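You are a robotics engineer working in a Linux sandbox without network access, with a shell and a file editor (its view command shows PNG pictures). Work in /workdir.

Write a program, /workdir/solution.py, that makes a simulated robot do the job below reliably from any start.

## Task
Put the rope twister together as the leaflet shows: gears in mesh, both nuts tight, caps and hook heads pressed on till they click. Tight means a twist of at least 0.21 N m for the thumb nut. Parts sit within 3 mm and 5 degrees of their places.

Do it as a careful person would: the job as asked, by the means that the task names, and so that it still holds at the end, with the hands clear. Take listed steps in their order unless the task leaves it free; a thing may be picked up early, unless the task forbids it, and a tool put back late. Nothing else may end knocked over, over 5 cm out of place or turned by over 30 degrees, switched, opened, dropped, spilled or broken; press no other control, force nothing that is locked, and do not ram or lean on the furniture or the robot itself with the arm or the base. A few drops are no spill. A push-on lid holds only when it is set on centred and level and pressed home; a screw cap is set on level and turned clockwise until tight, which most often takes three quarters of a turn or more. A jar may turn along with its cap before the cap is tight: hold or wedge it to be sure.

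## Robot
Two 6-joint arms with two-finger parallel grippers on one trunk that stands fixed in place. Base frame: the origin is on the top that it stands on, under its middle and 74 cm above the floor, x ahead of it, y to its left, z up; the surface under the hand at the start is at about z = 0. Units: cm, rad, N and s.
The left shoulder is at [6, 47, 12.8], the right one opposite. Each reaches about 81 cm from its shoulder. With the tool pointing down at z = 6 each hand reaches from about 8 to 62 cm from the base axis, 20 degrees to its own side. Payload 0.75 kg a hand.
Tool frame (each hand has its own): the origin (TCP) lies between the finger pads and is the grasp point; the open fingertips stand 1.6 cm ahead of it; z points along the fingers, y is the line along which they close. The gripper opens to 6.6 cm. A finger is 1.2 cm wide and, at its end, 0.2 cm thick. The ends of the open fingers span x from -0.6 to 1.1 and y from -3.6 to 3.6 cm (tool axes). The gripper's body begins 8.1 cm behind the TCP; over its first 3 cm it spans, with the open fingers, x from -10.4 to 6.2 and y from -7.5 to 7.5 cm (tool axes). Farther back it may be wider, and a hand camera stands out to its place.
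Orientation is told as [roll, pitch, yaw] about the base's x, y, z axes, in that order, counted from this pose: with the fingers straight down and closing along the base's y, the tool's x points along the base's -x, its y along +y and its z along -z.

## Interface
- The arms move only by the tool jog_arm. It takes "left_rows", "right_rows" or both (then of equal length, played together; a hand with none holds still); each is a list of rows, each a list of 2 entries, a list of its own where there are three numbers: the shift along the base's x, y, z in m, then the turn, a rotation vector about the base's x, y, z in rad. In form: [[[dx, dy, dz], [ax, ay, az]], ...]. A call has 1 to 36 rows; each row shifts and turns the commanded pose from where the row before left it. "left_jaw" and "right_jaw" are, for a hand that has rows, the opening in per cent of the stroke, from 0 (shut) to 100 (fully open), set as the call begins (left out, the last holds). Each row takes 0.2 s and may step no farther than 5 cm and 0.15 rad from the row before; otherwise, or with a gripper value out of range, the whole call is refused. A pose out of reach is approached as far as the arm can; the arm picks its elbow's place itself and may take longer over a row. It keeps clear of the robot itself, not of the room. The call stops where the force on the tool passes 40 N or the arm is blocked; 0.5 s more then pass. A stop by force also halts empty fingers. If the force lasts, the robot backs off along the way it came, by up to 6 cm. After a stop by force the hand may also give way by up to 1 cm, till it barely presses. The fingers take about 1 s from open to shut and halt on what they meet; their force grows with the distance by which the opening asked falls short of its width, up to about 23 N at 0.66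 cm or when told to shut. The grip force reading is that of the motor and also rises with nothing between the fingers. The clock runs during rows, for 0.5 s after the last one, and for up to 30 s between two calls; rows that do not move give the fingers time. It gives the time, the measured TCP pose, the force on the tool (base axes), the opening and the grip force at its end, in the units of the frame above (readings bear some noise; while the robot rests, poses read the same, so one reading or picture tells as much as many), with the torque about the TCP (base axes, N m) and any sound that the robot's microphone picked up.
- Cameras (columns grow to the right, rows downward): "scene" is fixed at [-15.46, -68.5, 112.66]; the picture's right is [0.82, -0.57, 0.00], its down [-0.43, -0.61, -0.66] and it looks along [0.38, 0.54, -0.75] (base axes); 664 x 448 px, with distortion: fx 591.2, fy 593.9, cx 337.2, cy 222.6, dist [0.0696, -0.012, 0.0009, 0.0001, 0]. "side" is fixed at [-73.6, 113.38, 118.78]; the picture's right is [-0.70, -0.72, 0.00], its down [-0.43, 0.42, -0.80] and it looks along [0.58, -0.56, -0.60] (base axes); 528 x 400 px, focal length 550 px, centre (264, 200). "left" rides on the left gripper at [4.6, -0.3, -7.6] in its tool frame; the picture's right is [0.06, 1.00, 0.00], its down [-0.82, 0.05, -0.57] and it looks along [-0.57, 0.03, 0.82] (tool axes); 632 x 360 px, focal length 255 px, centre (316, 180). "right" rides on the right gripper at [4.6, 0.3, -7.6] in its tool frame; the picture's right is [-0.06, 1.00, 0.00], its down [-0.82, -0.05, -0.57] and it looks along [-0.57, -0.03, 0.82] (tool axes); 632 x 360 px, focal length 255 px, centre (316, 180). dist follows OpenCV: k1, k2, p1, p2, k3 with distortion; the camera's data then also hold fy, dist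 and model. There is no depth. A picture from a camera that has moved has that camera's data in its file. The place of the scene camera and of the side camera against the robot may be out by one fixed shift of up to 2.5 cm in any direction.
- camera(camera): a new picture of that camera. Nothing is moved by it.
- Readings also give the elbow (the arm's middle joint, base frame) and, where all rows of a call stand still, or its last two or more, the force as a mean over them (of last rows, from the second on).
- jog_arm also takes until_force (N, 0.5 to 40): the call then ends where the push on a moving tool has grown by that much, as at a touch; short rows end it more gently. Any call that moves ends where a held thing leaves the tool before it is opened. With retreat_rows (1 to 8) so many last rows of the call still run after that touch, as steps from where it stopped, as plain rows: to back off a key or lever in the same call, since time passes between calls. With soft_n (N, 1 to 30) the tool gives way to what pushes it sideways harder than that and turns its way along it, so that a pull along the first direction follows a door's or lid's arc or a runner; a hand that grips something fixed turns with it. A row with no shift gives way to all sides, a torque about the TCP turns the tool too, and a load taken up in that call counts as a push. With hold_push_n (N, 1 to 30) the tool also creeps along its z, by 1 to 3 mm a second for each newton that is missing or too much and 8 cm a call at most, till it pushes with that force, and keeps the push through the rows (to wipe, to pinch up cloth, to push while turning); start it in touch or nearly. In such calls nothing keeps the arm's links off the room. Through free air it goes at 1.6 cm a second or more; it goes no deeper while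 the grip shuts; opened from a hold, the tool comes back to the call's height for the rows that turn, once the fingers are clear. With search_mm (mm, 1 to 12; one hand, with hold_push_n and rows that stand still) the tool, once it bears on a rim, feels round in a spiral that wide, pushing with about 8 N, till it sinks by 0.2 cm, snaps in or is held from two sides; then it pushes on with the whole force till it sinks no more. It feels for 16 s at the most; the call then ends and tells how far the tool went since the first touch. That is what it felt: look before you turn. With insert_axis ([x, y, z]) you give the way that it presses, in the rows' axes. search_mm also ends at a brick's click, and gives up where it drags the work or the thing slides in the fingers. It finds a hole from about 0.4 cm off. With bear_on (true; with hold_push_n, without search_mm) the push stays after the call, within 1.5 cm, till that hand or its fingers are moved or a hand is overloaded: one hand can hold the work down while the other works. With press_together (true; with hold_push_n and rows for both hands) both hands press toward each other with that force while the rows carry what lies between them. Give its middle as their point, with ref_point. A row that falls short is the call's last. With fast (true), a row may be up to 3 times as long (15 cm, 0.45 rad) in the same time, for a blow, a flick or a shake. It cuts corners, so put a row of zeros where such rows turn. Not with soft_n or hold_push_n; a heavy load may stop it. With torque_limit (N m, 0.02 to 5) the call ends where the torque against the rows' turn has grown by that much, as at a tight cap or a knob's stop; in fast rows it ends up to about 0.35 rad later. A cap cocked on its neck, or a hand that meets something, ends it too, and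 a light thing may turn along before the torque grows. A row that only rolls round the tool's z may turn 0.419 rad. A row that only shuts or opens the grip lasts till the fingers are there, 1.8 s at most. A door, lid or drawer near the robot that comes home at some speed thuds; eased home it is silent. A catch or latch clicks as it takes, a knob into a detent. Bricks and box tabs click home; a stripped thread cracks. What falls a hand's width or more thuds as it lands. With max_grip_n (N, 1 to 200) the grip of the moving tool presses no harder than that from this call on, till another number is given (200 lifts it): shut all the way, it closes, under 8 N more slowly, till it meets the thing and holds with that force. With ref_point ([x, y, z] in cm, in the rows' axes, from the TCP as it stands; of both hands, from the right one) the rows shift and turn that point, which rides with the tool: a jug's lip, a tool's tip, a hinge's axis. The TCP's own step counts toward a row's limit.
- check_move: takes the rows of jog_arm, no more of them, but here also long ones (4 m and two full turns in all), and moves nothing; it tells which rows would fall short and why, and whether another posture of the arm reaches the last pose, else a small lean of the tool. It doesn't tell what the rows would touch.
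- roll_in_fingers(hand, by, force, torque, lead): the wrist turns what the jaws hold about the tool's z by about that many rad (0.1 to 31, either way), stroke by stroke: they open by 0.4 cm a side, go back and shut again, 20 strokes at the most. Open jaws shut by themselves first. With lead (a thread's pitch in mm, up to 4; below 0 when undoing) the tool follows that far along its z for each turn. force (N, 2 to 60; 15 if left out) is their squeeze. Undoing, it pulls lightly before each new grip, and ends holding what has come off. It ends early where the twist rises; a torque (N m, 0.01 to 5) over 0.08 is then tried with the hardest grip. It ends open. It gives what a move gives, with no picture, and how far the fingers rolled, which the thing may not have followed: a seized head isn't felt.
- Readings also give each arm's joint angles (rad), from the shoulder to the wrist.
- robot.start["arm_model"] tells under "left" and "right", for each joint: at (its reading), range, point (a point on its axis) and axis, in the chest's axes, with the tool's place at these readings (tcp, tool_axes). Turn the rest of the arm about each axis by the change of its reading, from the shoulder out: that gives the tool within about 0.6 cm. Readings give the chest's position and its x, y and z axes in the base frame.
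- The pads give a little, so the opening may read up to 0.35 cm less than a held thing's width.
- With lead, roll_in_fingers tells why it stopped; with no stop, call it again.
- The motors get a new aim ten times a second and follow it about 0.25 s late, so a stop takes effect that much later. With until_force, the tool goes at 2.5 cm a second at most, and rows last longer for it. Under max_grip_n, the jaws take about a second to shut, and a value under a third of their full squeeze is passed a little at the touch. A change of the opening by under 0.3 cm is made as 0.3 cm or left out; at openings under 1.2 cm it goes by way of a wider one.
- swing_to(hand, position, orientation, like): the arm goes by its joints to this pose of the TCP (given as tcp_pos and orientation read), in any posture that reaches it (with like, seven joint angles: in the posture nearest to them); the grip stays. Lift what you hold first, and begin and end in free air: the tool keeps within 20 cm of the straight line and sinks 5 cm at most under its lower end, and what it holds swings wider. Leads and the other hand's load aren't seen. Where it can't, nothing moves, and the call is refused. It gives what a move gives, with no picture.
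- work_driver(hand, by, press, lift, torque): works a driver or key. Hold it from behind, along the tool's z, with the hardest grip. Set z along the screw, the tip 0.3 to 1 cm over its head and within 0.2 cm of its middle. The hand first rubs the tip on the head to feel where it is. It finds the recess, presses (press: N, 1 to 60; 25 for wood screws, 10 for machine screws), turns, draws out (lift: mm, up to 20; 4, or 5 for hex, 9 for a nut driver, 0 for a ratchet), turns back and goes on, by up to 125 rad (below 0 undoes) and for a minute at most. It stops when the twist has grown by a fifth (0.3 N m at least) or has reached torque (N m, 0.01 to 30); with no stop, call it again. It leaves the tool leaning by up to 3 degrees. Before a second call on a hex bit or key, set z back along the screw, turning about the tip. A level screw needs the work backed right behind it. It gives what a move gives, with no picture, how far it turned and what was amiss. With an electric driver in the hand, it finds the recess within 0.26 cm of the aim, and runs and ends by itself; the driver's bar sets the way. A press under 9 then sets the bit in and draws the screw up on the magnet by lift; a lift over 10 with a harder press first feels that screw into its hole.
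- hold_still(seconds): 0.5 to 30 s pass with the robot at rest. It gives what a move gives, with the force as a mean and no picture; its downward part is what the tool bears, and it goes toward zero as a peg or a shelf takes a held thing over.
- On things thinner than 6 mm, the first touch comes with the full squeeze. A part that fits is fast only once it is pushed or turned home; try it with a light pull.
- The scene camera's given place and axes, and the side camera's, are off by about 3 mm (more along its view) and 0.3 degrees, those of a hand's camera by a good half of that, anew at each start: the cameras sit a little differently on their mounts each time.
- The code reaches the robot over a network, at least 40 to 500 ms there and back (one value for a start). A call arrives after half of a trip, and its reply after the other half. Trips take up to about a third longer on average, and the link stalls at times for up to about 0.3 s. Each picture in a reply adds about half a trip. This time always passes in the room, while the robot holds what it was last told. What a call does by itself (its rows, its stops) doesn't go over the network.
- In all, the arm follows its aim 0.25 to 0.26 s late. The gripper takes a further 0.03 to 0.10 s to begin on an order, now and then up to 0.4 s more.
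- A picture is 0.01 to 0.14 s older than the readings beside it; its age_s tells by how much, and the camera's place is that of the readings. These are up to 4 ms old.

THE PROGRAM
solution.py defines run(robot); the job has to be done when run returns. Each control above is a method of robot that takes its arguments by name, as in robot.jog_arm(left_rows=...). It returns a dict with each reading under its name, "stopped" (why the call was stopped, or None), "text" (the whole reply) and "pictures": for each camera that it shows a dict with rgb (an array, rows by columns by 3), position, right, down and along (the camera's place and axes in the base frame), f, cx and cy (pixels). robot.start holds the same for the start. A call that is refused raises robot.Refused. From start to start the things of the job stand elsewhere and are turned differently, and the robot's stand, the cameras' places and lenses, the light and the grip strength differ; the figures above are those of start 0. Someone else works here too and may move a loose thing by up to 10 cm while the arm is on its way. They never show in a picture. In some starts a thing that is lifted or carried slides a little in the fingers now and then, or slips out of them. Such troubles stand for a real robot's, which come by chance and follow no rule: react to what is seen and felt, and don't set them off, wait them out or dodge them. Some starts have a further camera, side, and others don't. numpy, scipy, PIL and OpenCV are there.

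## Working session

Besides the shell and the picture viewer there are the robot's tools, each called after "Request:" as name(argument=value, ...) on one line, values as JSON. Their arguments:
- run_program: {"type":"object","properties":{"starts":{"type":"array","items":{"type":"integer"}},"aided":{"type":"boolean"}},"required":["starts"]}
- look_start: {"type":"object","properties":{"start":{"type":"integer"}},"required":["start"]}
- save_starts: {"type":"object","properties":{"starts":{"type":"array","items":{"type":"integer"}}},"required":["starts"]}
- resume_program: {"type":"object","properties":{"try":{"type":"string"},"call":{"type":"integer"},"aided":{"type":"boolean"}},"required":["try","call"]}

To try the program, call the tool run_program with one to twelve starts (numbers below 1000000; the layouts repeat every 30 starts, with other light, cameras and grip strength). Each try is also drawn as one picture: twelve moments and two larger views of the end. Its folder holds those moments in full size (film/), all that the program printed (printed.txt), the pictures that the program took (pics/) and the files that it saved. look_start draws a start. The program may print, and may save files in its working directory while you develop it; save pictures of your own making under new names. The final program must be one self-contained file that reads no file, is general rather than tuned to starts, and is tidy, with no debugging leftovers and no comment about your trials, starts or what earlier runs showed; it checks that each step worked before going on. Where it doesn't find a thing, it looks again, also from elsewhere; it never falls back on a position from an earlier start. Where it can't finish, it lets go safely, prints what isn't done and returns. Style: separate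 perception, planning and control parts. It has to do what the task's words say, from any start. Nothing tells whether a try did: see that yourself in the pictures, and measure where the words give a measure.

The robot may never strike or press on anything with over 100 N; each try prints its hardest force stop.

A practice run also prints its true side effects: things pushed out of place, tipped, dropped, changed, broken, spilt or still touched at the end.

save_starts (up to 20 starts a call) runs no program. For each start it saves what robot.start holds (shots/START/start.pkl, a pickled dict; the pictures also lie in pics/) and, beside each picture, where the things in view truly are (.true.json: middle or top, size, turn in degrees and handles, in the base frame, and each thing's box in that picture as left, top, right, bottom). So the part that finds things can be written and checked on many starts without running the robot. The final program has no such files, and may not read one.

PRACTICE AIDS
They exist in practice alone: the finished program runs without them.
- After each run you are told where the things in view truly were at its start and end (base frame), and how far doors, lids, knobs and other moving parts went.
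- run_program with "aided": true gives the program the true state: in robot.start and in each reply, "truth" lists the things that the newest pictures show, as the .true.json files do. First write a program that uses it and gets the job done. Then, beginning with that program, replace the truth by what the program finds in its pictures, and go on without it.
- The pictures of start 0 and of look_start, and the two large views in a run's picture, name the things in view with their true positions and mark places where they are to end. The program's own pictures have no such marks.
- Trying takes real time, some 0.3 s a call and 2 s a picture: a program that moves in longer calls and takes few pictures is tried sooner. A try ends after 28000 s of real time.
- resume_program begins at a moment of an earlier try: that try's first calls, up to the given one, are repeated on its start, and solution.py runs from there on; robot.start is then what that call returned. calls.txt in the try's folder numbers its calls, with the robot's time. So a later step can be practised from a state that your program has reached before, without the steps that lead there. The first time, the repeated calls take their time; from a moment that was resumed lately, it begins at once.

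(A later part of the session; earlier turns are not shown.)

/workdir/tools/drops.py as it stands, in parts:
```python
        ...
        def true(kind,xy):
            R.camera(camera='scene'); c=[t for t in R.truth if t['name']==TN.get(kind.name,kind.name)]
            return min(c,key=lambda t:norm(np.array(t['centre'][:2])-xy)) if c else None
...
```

View /tmp/a.png

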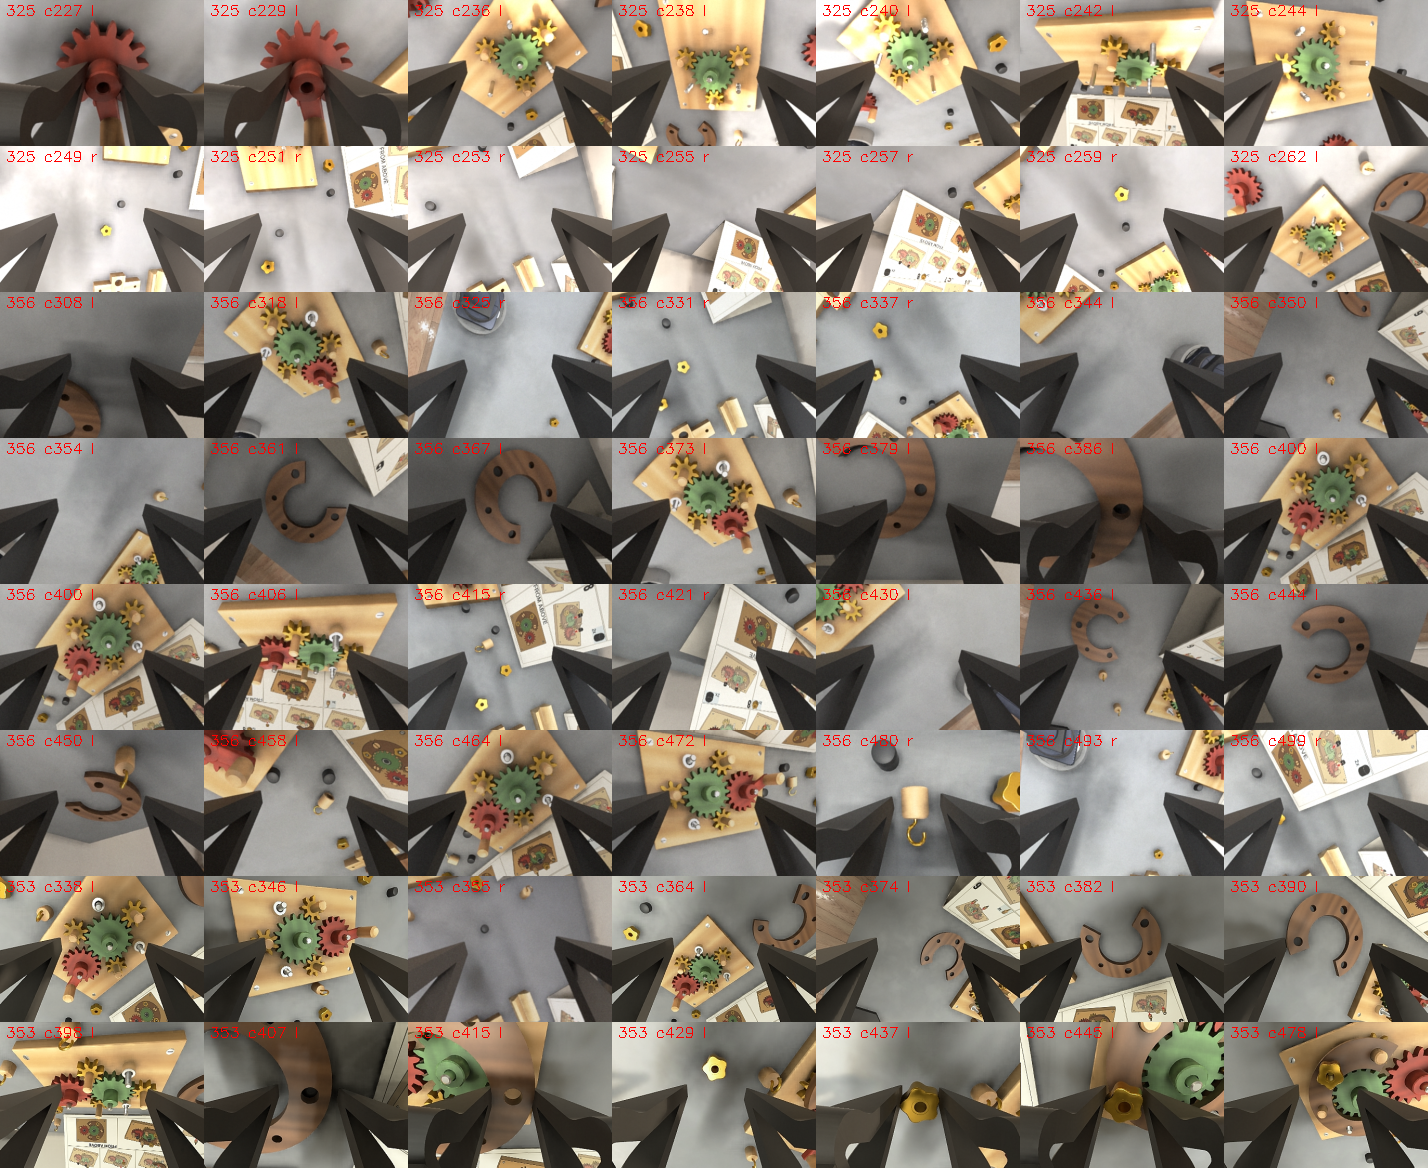

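```bash
cd /workdir && sed -n 366,412p runs/055_start356/calls.txt | tr '\n' ';'; cat > /tmp/strip3.py <<'E'
import sys,glob,cv2,numpy as np,os,json
def load(run):
    fs=sorted((int(os.path.basename(f).split('_')[0]),f) for f in glob.glob('/workdir/runs/%s/pics/*.png'%run))
    fs=[f for n,f in fs if n>0]
    cams=[int(l.split()[0]) for l in open('/workdir/runs/%s/calls.txt'%run) if l.split()[-1]=='camera']
    return list(zip(cams,fs))
run,lo,hi=sys.argv[2].split(':'); lo,hi=int(lo),int(hi)
fs=[x for x in load(run) if lo<=x[0]<=hi]
ims=[]
for k,f in fs:
    im=cv2.resize(cv2.imread(f),None,fx=.55,fy=.55,interpolation=cv2.INTER_AREA)
    p=json.load(open(f[:-4]+'.json'))['position']
    cv2.putText(im,'c%d %s %s'%(k,f.split('_')[-1][0],np.round(p).astype(int).tolist()),(5,15),0,.5,(0,0,255),1); ims.append(im)
while len(ims)%4: ims.append(np.zeros_like(ims[0]))
cv2.imwrite(sys.argv[1],np.vstack([np.hstack(ims[i:i+4]) for i in range(0,len(ims),4)]))
print(len(fs))
E
python3 /tmp/strip3.py /tmp/a.png 055_start356:369:417; ls runs/055_start356/film
```

```text
366 710.0 s jog_arm;367 710.2 s camera;368 744.4 s jog_arm;369 744.6 s camera;370 749.9 s jog_arm;371 750.1 s camera;372 757.7 s jog_arm;373 757.9 s camera;374 763.2 s jog_arm;375 763.5 s camera;376 770.0 s jog_arm;377 770.2 s camera;378 779.4 s jog_arm;379 779.6 s camera;380 784.6 s jog_arm;381 784.9 s camera;382 788.4 s jog_arm;383 789.8 s jog_arm;384 790.0 s camera;385 791.5 s jog_arm;386 791.8 s camera;387 793.7 s jog_arm;388 793.9 s camera;389 797.8 s jog_arm;390 799.1 s jog_arm;391 801.0 s jog_arm;392 804.0 s jog_arm;393 804.5 s camera;394 812.4 s jog_arm;395 813.8 s jog_arm;396 815.1 s jog_arm;397 816.2 s jog_arm;398 818.2 s jog_arm;399 821.6 s jog_arm;400 821.8 s camera;401 827.1 s jog_arm;402 827.3 s camera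;403 834.8 s jog_arm;404 835.0 s camera;405 840.3 s jog_arm;406 840.5 s camera;407 847.0 s jog_arm;408 847.2 s camera;409 883.7 s jog_arm;410 887.8 s jog_arm;411 888.0 s camera;412 890.5 s jog_arm;20
00_0s.png
01_50s.png
02_108s.png
03_194s.png
04_301s.png
05_480s.png
06_680s.png
07_934s.png
08_1193s.png
09_1478s.png
10_1818s.png
11_2181s.png
```

View /tmp/a.png

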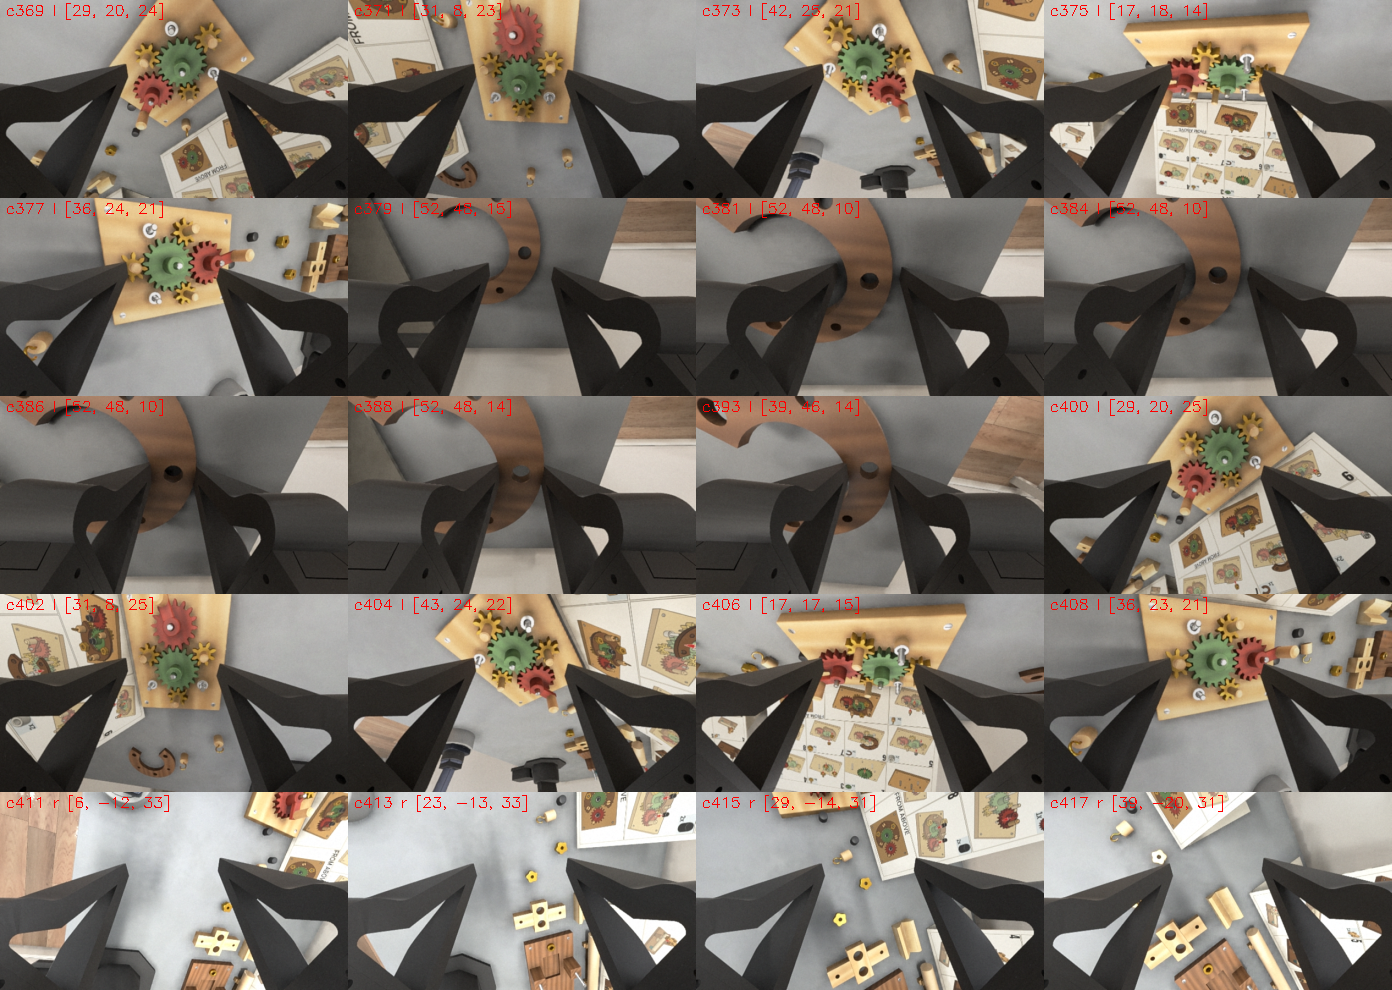

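View /workdir/runs/055_start356/film.png

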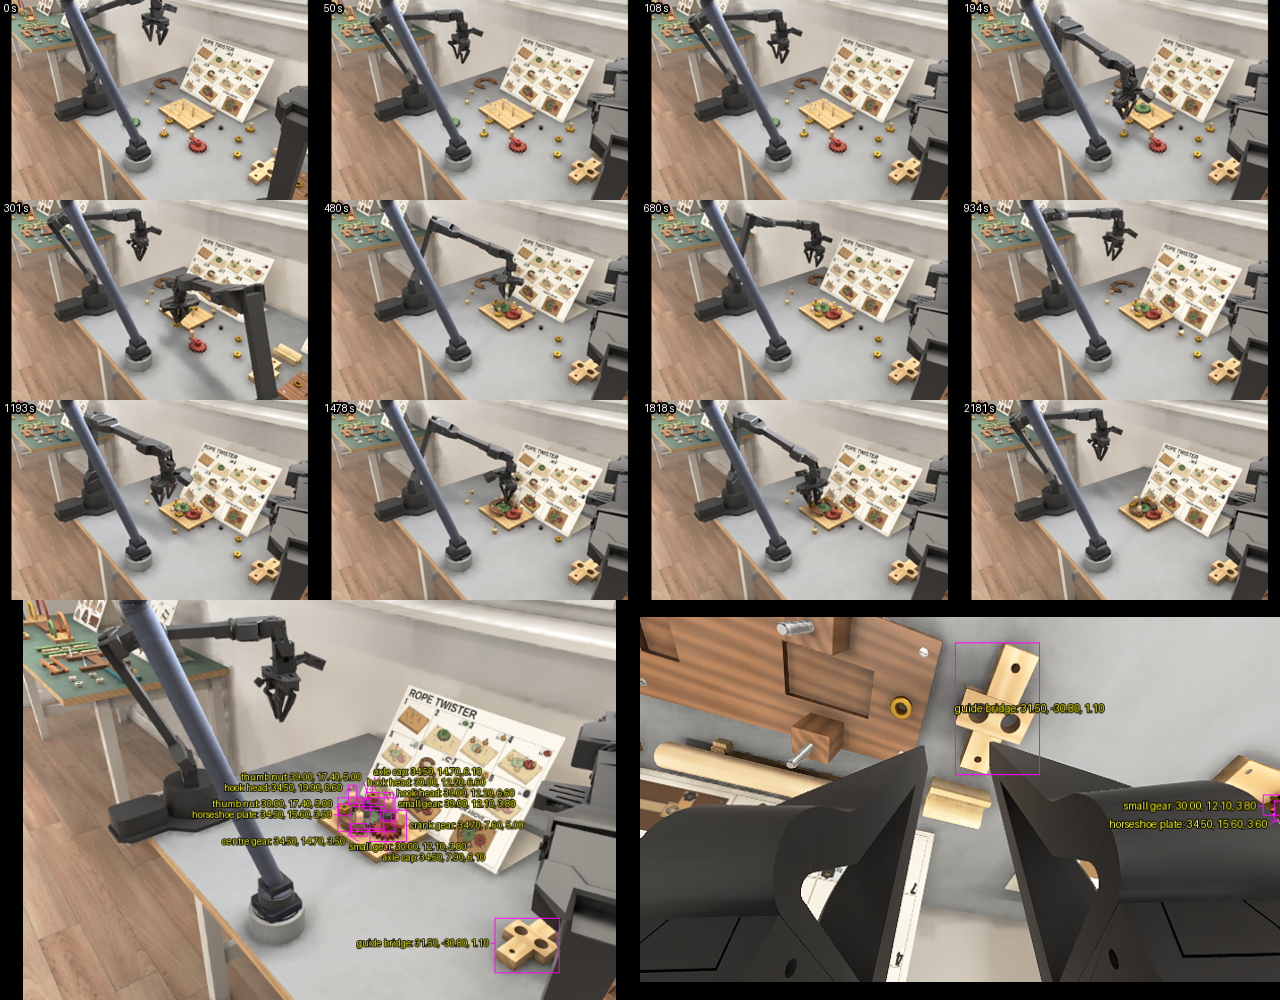

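```bash
cd /workdir && python3 /tmp/strip3.py /tmp/b.png 055_start356:304:324; python3 - <<'E'
import json,glob
for f in sorted(glob.glob('/workdir/shots/26/pics/*.true.json')):
    for t in (lambda d: d if isinstance(d,list) else d.get('things',d))(json.load(open(f))):
        if 'leaflet' in str(t): print(f.split('/')[-1],t)
E
wc -l src/*
```

```text
8
   115 src/a_geometry.py
   296 src/b_models.py
   223 src/c_edges.py
   208 src/d_arm_model.py
   157 src/e_bench.py
   140 src/f_parts.py
   136 src/g_watch.py
   108 src/g_xstray.py
   420 src/h_plan.py
   193 src/m_arm.py
   459 src/p_control.py
  2455 total
```

```bash
cd /workdir; cat src/p_control.py
```

```text
# ======================================================================================
# Control: handling things
# ======================================================================================

class Handler:
    """Finds the parts, picks them up and sets them down, with one arm at work at a time."""

    SPOTS, PICKS = 5, 8
    SURE, LIKELY = 0.5, 0.35

    def __init__(self, robot):
        self.arms = self.fitter, self.helper = Arm(robot, "left"), Arm(robot, "right")
        self.bench = Bench()
        self.working, self.surveys, self.outdated = None, 0, True

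    def look(self, arm):
        picture = arm.look()
        held = [(arm.load.kind.bulk, inverse(arm.load.mount) @ arm.load.pose)] if arm.load else []
        self.bench.sight_base(arm.calibration, picture, held)
        return picture

    def move(self, arm, goal, opening=None):
        if self.working not in (None, arm):
            self.park(self.working)
        self.working = arm
        arm.travel(plan_route(arm, pulled_in(arm, goal), Room(self.bench)), opening=opening)

    def park(self, arm):
        self.move(arm, PARKS[arm.hand])
        self.working = None

    def find_mount(self, arm):
        for turned in (0.0, -0.8, 0.8):
            arm.travel([FINGER_VIEWS[arm.hand] @ upright(0, 0, 0, turned)])
            pictures = []
            for opening in (1.2, 3.0, arm.STROKE):
                arm.grip(opening)
                pictures.append(arm.look())
            if arm.calibration.learn_mount(pictures):
                return
        raise Trouble(f"the {arm.hand} camera does not show its fingers")

    def find_base(self, arm):
        for spot in BASE_SEARCH:
            arm.travel([viewpoint(arm, np.array(spot), 32, 0.6, 2.5)])
            if self.bench.find_base(arm.calibration, arm.look()):
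                return
        raise Trouble("the base is not to be seen")

    def calibrate(self, arm):
        """Learns an arm's errors from pictures of the base, and returns these."""
        self.find_mount(arm)
        if self.bench.base is None:
            self.find_base(arm)
        pictures = []
        for view in BASE_VIEWS[arm.hand]:
            tool = viewpoint(arm, apply(self.bench.base, [2, 0, 0]), *view)
            if arm.calibration.solve(tool) is not None:
                arm.travel([tool])
                pictures.append(self.look(arm))
        if arm.calibration.count < 3:
            raise Trouble(f"the {arm.hand} camera cannot make out the base")
        if arm is self.fitter:
            self.bench.base = arm.calibration.anchor() @ self.bench.base
        arm.travel([pulled_in(arm, raised(arm.tool, 6)), PARKS[arm.hand]])
        return [(arm, picture) for picture in pictures]

    def prepare(self):
        self.helper.travel([PARKS[self.helper.hand]])
        self.survey(self.calibrate(self.fitter) + self.calibrate(self.helper))

    def survey(self, taken=()):
        """Looks the whole table over for the parts that are still to be fitted."""
        bench, taken = self.bench, list(taken)
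        for arm in (self.helper, self.fitter):
            for tool in survey_poses(arm, bench, Room(bench), self.surveys):
                self.move(arm, tool, arm.STROKE)
                taken.append((arm, self.look(arm)))
        for arm, picture in taken:
            arm.calibration.locate(picture)
        bench.take_stock([picture for _, picture in taken], [arm.calibration.footing() for arm in self.arms])
        self.surveys, self.outdated = self.surveys + 1, False

    def look_round(self, point):
        """Close pictures of a point from several sides, if an arm can take them."""
        (arm, poses), pictures = plan_close_look(point, self.arms, self.bench), []
        for tool in poses:
            self.move(arm, tool, arm.STROKE)
            pictures.append(self.look(arm))
        return pictures

    def look_round_base(self):
        return self.look_round(apply(self.bench.base, [2, 0, 1.5]))

    def confirm(self, thing):
        """Looks closely at a part that seems to stand in a new place: it may be upside down, or no part at all."""
        if pictures := self.look_round(thing.middle):
            self.bench.loose.remove(thing)
            if find := StraySearch(pictures, self.bench).on_table(thing.xy):
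                self.bench.add_loose(find.thing)

    def examine(self, xy, host=None):
        """Looks closely at a spot, and notes a missing part that surely lies there. Returns the doubtful finds."""
        pictures = self.look_round(np.r_[xy, 1.0]) if self.bench.missing() else []
        find = StraySearch(pictures, self.bench).on_table(xy, host) if pictures else None
        if find and find.sureness > self.SURE:
            self.bench.add_loose(find.thing)
        return [find] if find and self.LIKELY < find.sureness <= self.SURE else []

    def search(self):
        """Surveys the table anew, and looks closely at what has changed on it, at the base and at the other parts.

        A doubtful find on the table counts only if its part turns up nowhere else."""
        bench, former, doubtful = self.bench, [thing for thing in self.bench.loose if thing.stands], []
        self.survey()
        for newcomer in [thing for thing in bench.loose if not thing.is_among(former)]:
            self.confirm(newcomer)
        bench.map_ground()
        spots = (xy for xy in bench.strange_spots() if plan_close_look(np.r_[xy, 1.0], self.arms, bench)[1])
        for xy in islice(spots, self.SPOTS):
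            doubtful += self.examine(xy)
        pictures = self.look_round_base()
        while bench.missing() and (find := StraySearch(pictures, bench).on_base()):
            bench.add_loose(find.thing)
        for host in bench.hosts()[:self.SPOTS]:
            doubtful += self.examine(host.xy, host)
        for thing in [find.thing for find in sorted(doubtful, key=lambda find: -find.evidence)]:
            if thing.kind in bench.missing() and bench.is_free(thing.xy, 1.0) and not bench.overlaps(thing):
                bench.add_loose(thing)
        if all(thing.stands for thing in bench.loose):
            for gear in knocked_gears(pictures, bench):
                bench.fitted.remove(gear)
                self.outdated = True

    def lose(self, thing=None):
        if thing in self.bench.loose:
            self.bench.loose.remove(thing)
        self.outdated = True
        return Trouble("a part is not where it should be")

    def watch_load(self, arm):
        """Takes a picture, and makes sure of the part in the fingers and of how it sits."""
        picture = self.look(arm)
        if not arm.holds(arm.load.width) or not arm.load.follow(picture):
            raise self.lose()
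        if arm.load.precarious:
            raise Trouble(f"the {arm.load.kind.name} has slid in the fingers")
        return picture

    def pick(self, grasp):
        """Picks a part up. Returns False, with nothing touched, if it has moved so that the grasp is in doubt."""
        thing, arm, kind = grasp.thing, grasp.arm, grasp.thing.kind
        planned, clear = thing.pose, grasp.depth
        self.move(arm, raised(grasp.tool, clear + 4), grasp.opening)
        if not find_again(thing, self.look(arm), 3.0 if thing.stands else 0.9, self.bench.blockers):
            raise self.lose(thing)
        if norm(difference(thing.pose, planned) * (1, 1, 0, 0, 0, 4)) > 1.2:
            return False
        arm.run_in(raised(grasp.tool, clear))
        above = self.look(arm)
        if not find_again(thing, above, 0.8, self.bench.blockers):
            raise self.lose(thing)
        if arm.miss(raised(grasp.tool, clear)) > 0.15:
            arm.settle(raised(grasp.tool, clear), 0.15)
        stopped = arm.descend(grasp.tool)
        fit, thing.pose = fit_pose(kind, [above, self.look(arm)], thing.pose, (0.3, 0.3, 0.1, 0.003, 0.003, 0.1),
                                   (4, 3, 2, 1.5, 1.5), self.bench.blockers)
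        if fit.support < 0.35:
            raise self.lose(thing)
        if stopped or norm(difference(grasp.tool, arm.tool)[:3] * (1, 1, 1.5)) > 0.6:
            raise Trouble(f"the fingers did not get round the {kind.name}")
        if arm.touches:
            arm.rise(0.1)
        arm.grip(0)
        if not arm.holds(grasp.width):
            raise Trouble(f"the fingers did not close on the {kind.name}")
        picture = self.look(arm)
        held = inverse(arm.tool) @ pinched(thing, arm.tool, picture)
        arm.load = Load(kind, grasp.width, held, picture, arm.calibration.mount())
        self.bench.loose.remove(thing)
        escape = plan_escape(thing, arm, Room(self.bench))
        if escape.any():
            arm.glide(escape)
        arm.rise(4)
        self.watch_load(arm)
        return True

    def let_go(self, arm, height=5.0):
        arm.relax()
        arm.grip(arm.opening + RELEASE_MARGIN + 0.15)
        arm.load = None
        arm.rise(height)

    def set_down(self, arm, spot):
        """Sets the held part on a spot, as upright as the hand can. In any doubt it is left to the next search."""
        kind = arm.load.kind
        on_foot = tilt_of(resting(kind, inverse(arm.load.pose), released=True)) < 1

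        def rest():
            return spot @ resting(kind, inverse(arm.load.pose), leeway=0.2 if on_foot else -0.2)
        self.move(arm, raised(rest(), 4) @ inverse(arm.load.pose))
        with suppress(Trouble):
            self.watch_load(arm)
        arm.run_in(raised(rest(), 1.2) @ inverse(arm.load.pose))
        if arm.sink((arm.held - rest())[2, 3] + 0.25) or (arm.held - rest())[2, 3] > 0.7:
            self.bench.bare &= ~TableMap.within(spot[:2, 3], 6)
            self.outdated = True
            raise Trouble("something lies on the spot")
        self.outdated |= not Thing(kind, rest()).stands
        if not self.outdated:
            self.bench.loose.append(Thing(kind, upright(*arm.held[:2, 3], 0, yaw_of(arm.held))))
        self.let_go(arm)

    def fetch(self, seat, shunned):
        """Gets a part for a seat into the fitting hand, by way of a free spot if it lies awkwardly."""
        for _ in range(self.PICKS):
            if self.outdated or not any(thing.kind is seat.kind for thing in self.bench.loose):
                self.search()
            if open_seats(self.bench)[0] is not seat:
                raise Trouble("a gear has come off its pin")
            grasp = plan_next(seat, self.fitter, self.helper, self.bench, shunned)
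            if grasp is None:
                self.outdated = True
                raise Unavailable(f"no {seat.kind.name} is to be seen within reach")
            fallen = not grasp.thing.stands
            try:
                picked = self.pick(grasp)
            except Trouble:
                shunned += [grasp.tool] * (fallen or not self.outdated)
                raise
            finally:
                self.outdated |= fallen
            if picked and grasp.spot is None:
                return
            if picked:
                self.set_down(grasp.arm, grasp.spot)
        raise Trouble(f"the {seat.kind.name} could not be brought to the fitting hand")

    def free_hand(self):
        """Leaves the working hand open and in the air, and what it held on the table."""
        arm = self.working
        if arm is None:
            return
        arm.relax()
        self.outdated |= arm.load is not None
        if arm.load and arm.holds(arm.load.width):
            with suppress(Trouble):
                arm.rise(5)
                kind, hold = arm.load.kind, inverse(arm.load.pose)
                spot = plan_spot(kind, arm, hold, arm.tool[:2, 3], self.fitter, self.bench, Room(self.bench))[1]
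                if spot is not None:
                    return self.set_down(arm, spot)
        self.let_go(arm)


# ======================================================================================
# Control: the assembly
# ======================================================================================

class Assembler(Handler):
    """Puts the parts on their seats and fastens them."""

    STEPS, NUT_STEPS, SEARCHES, REPAIRS = 10, 28, 5, 8
    FEELERS = ((0, 0), (0, 0), (0.12, 0), (-0.12, 0), (0, 0.12), (0, -0.12))
    ROLL, NUT_OPENING, TIGHT, FIRM = 2.8, 4.5, 0.27, 0.33
    FIRM_PUSH, HARDEST_PUSH = 18.0, 27.0

    def height(self):
        """The height of the held part's foot over the base's top."""
        return self.fitter.held[2, 3] - BASE_TOP

    def aim(self, seat, former=None):
        """The pose on its seat for the part as it is held now, turned like a former aim if there is one."""
        if former is not None and seat.kind.teeth and seat.kind is not CENTRE_GEAR:
            yaws = seat_yaws(seat, self.bench)
            return seat_pose(seat, self.bench, yaws[np.argmin(np.abs(wrap(yaws - yaw_of(former))))])
        target = former
        if target is None:
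            target = plan_seating(seat, inverse(self.fitter.load.pose), self.fitter, self.bench, Room(self.bench))
        if target is None:
            raise Trouble(f"the {seat.kind.name} sits too badly in the fingers")
        return target

    def line_up(self, seat, target, feeler):
        """Brings the held part right over its pin, by sight. Returns the aim."""
        arm, held = self.fitter, self.fitter.load.pose
        for tries, gap in enumerate((1.5, 0.5, 0.5, 0.5, 0.5, 0.5)):
            over = upright(*feeler, seat.entry - seat.home + gap)
            arm.run_in(over @ target @ inverse(arm.load.pose))
            picture = self.watch_load(arm)
            if tilt_of(inverse(held) @ arm.load.pose) > 0.35:
                raise Trouble(f"the {seat.kind.name} has swung round in the fingers")
            if seat.kind in (SMALL_GEAR, CRANK_GEAR):
                follow_turn(self.bench.fitted_one(CENTRE_GEAR), picture, arm.load, self.bench)
            target = self.aim(seat, target)
            error = difference(over @ target, arm.held)
            if tries and max(norm(error[:2]), 4 * norm(error[3:])) < 0.06 + 0.015 * tries:
                break
        return target

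    def lower(self, seat):
        """Slides the held part down its pin in stages. Returns whether it went all the way.

        A nut takes so little of its stud that it has to go straight, too."""
        start = self.fitter.held
        stages = [level for level in (seat.entry - 0.8, 0.5 * bool(seat.kind.teeth)) if level > seat.rest + 0.4]
        for level, slack in [(level, 0.4) for level in stages] + [(seat.rest - 0.3, 0.55)]:
            if self.fitter.sink(self.height() - level) or self.height() > level + slack:
                return False
        return seat.kind is not NUT or norm(difference(self.fitter.held, start)[:2]) < 0.18

    def put_on(self, seat, shunned):
        """Puts a part on its pin and lets go. Returns whether it needs no further fastening."""
        arm = self.fitter
        self.fetch(seat, shunned)
        arm.clicked, target = False, self.aim(seat)
        self.move(arm, raised(target, seat.entry - seat.home + 3.6) @ inverse(arm.load.pose))
        self.watch_load(arm)
        for feeler in self.FEELERS:
            target = self.line_up(seat, target, feeler)
            if self.lower(seat):
                break
            arm.relax()
            arm.rise(max(seat.entry + 1.5 - self.height(), 0.5))
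        else:
            raise Trouble(f"the {seat.kind.name} does not go onto its pin")
        fast = seat.rest == seat.home or seat.kind is CAP and self.press()
        if seat.kind is NUT:
            arm.roll(-self.ROLL, 0.25, torque_limit=0.12)
        self.let_go(arm)
        return fast

    def press(self):
        """Pushes down harder and harder, and firmly even after a click. Returns whether the part has clicked."""
        arm = self.fitter
        for _ in range(12):
            if arm.sink(0.5) or arm.push > (self.FIRM_PUSH if arm.clicked else self.HARDEST_PUSH):
                break
        return arm.clicked

    def press_on(self, seat, head, picture):
        """Presses a cap or a hook head home with the fingertips, which take a head's loop between them."""
        arm, top = self.fitter, head[2, 3] - BASE_TOP - seat.home + seat.kind.shape.height
        headings = loop_yaw(picture, head) + np.array([0, np.pi]) if seat.kind is HOOK else HEADINGS
        over = plan_hover(seat, top + 2.7, arm, self.bench, Room(self.bench), 1.5, headings)
        self.move(arm, raised(over, 2), 1.5)
        arm.settle(over, 0.1)
        arm.sink(2.3)
        arm.grip(0)
        clicked = arm.opening < 0.6 and self.press()
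        arm.relax()
        arm.grip(1.5)
        arm.rise(4)
        return clicked

    def tighten(self):
        """Turns on in small steps, over a lobe if the fingers slip. Returns whether the nut bore a tight twist."""
        arm, borne = self.fitter, 0.0
        last = max(arm.command[5] - 0.85, -self.ROLL - 0.1)
        while borne < self.FIRM and arm.command[5] > last:
            before = arm.twist
            if arm.roll(arm.command[5] - 0.04, 0.02):
                break
            borne = max(borne, (before + arm.twist) / 2)
        return borne >= self.TIGHT

    def screw_on(self, nut, stroke):
        """Turns a nut down its stud by one stroke of the wrist. Returns whether it is tight."""
        arm = self.fitter
        arm.roll(self.ROLL - 0.2 * (stroke % 3), 0.4, opening=self.NUT_OPENING)
        goal = hand_pose(nut[:3, 3] + UP * (NUT.grip[2] + 0.15 + GRIP_CENTRE[2]), heading_of(arm.tool))
        arm.settle(raised(goal, 2), 0.15)
        if not arm.descend(goal):
            arm.grip(0)
        if not arm.holds(NUT.width):
            raise Trouble("the fingers did not close on the thumb nut")
        tight = bool(arm.roll(-self.ROLL, 0.2, torque_limit=0.12)) and self.tighten()
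        arm.relax()
        arm.grip(self.NUT_OPENING)
        arm.rise(5)
        return tight

    def inspect(self, seat):
        """The pose of the part on a seat's pin, or None if three views show none, and the last picture."""
        arm, lowest = self.fitter, seat_pose(seat, self.bench)
        for view in range(3):
            if view or self.working is not arm or not sees_from_above(arm, seat.kind, lowest):
                headings = HEADINGS[np.abs(wrap(HEADINGS - heading_of(arm.tool) - 2)) < 0.7] if view else HEADINGS
                over = plan_hover(seat, seat.kind.top + 3, arm, self.bench, Room(self.bench), arm.STROKE, headings)
                self.move(arm, over, arm.STROKE)
            picture = self.look(arm)
            seen = find_on_pin(seat.kind, picture, lowest, seat.entry - seat.home, self.bench.blockers)
            if seen is not None:
                break
        return seen, picture

    def fell_on(self, seat):
        """Whether a part that went missing has landed on its pin, as seen from high above."""
        return seat.kind in self.bench.missing() and shows_on_pin(
            seat.kind, self.look_round_base(), seat_pose(seat, self.bench), seat.entry - seat.home, self.bench.blockers)

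    def fill(self, seat):
        """Works on a seat until a picture shows its part home. A nut has to prove tight twice."""
        kind, seen, picture, shunned, troubles, proofs = seat.kind, None, None, [], [], 0
        for step in range(self.NUT_STEPS if kind is NUT else self.STEPS):
            if len(troubles) >= self.STEPS or Counter(map(type, troubles))[Unavailable] >= self.SEARCHES:
                break
            try:
                if seen is None:
                    fast = self.put_on(seat, shunned)
                else:
                    fast = self.screw_on(seen, step) if kind is NUT else self.press_on(seat, seen, picture)
            except Trouble as trouble:
                fast = seat.rest == seat.home
                troubles.append(trouble)
                self.free_hand()
                if open_seats(self.bench)[0] is not seat:
                    return
                if seen is None and not self.fell_on(seat):
                    continue
            proofs = proofs + 1 if fast else 0
            seen, picture = self.inspect(seat)
            if seen is None:
                self.outdated = True
            elif proofs > (kind is NUT) and seen[2, 3] - BASE_TOP < seat.home + 0.33:
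                return self.bench.fitted.append(Thing(kind, seat_pose(seat, self.bench, yaw_of(seen))))
            elif seat.rest == seat.home or seen[2, 3] - BASE_TOP > seat.rest + 0.6:
                self.bench.loose.append(Thing(kind, seen))
                seen = None
        raise Trouble(f"the {kind.name} would not go home" + (f" ({troubles[-1]})" if troubles else ""))

    def assemble(self):
        self.prepare()
        for _ in range(len(SEATS) + self.REPAIRS):
            if seats := open_seats(self.bench):
                self.fill(seats[0])
        if open_seats(self.bench):
            raise Trouble("the gears do not stay on their pins")

    def withdraw(self):
        """Puts down whatever is held and takes the working hand away."""
        for _ in range(3):
            with suppress(Trouble):
                if self.working is not None:
                    self.free_hand()
                    self.park(self.working)


def run(robot):
    assembler = Assembler(robot)
    try:
        assembler.assemble()
    except Trouble as trouble:
        undone = [seat.kind.name for seat in open_seats(assembler.bench)]
        print(f"Stopped: {trouble}. Not fitted: {', '.join(undone)}.")
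    finally:
        assembler.withdraw()
```

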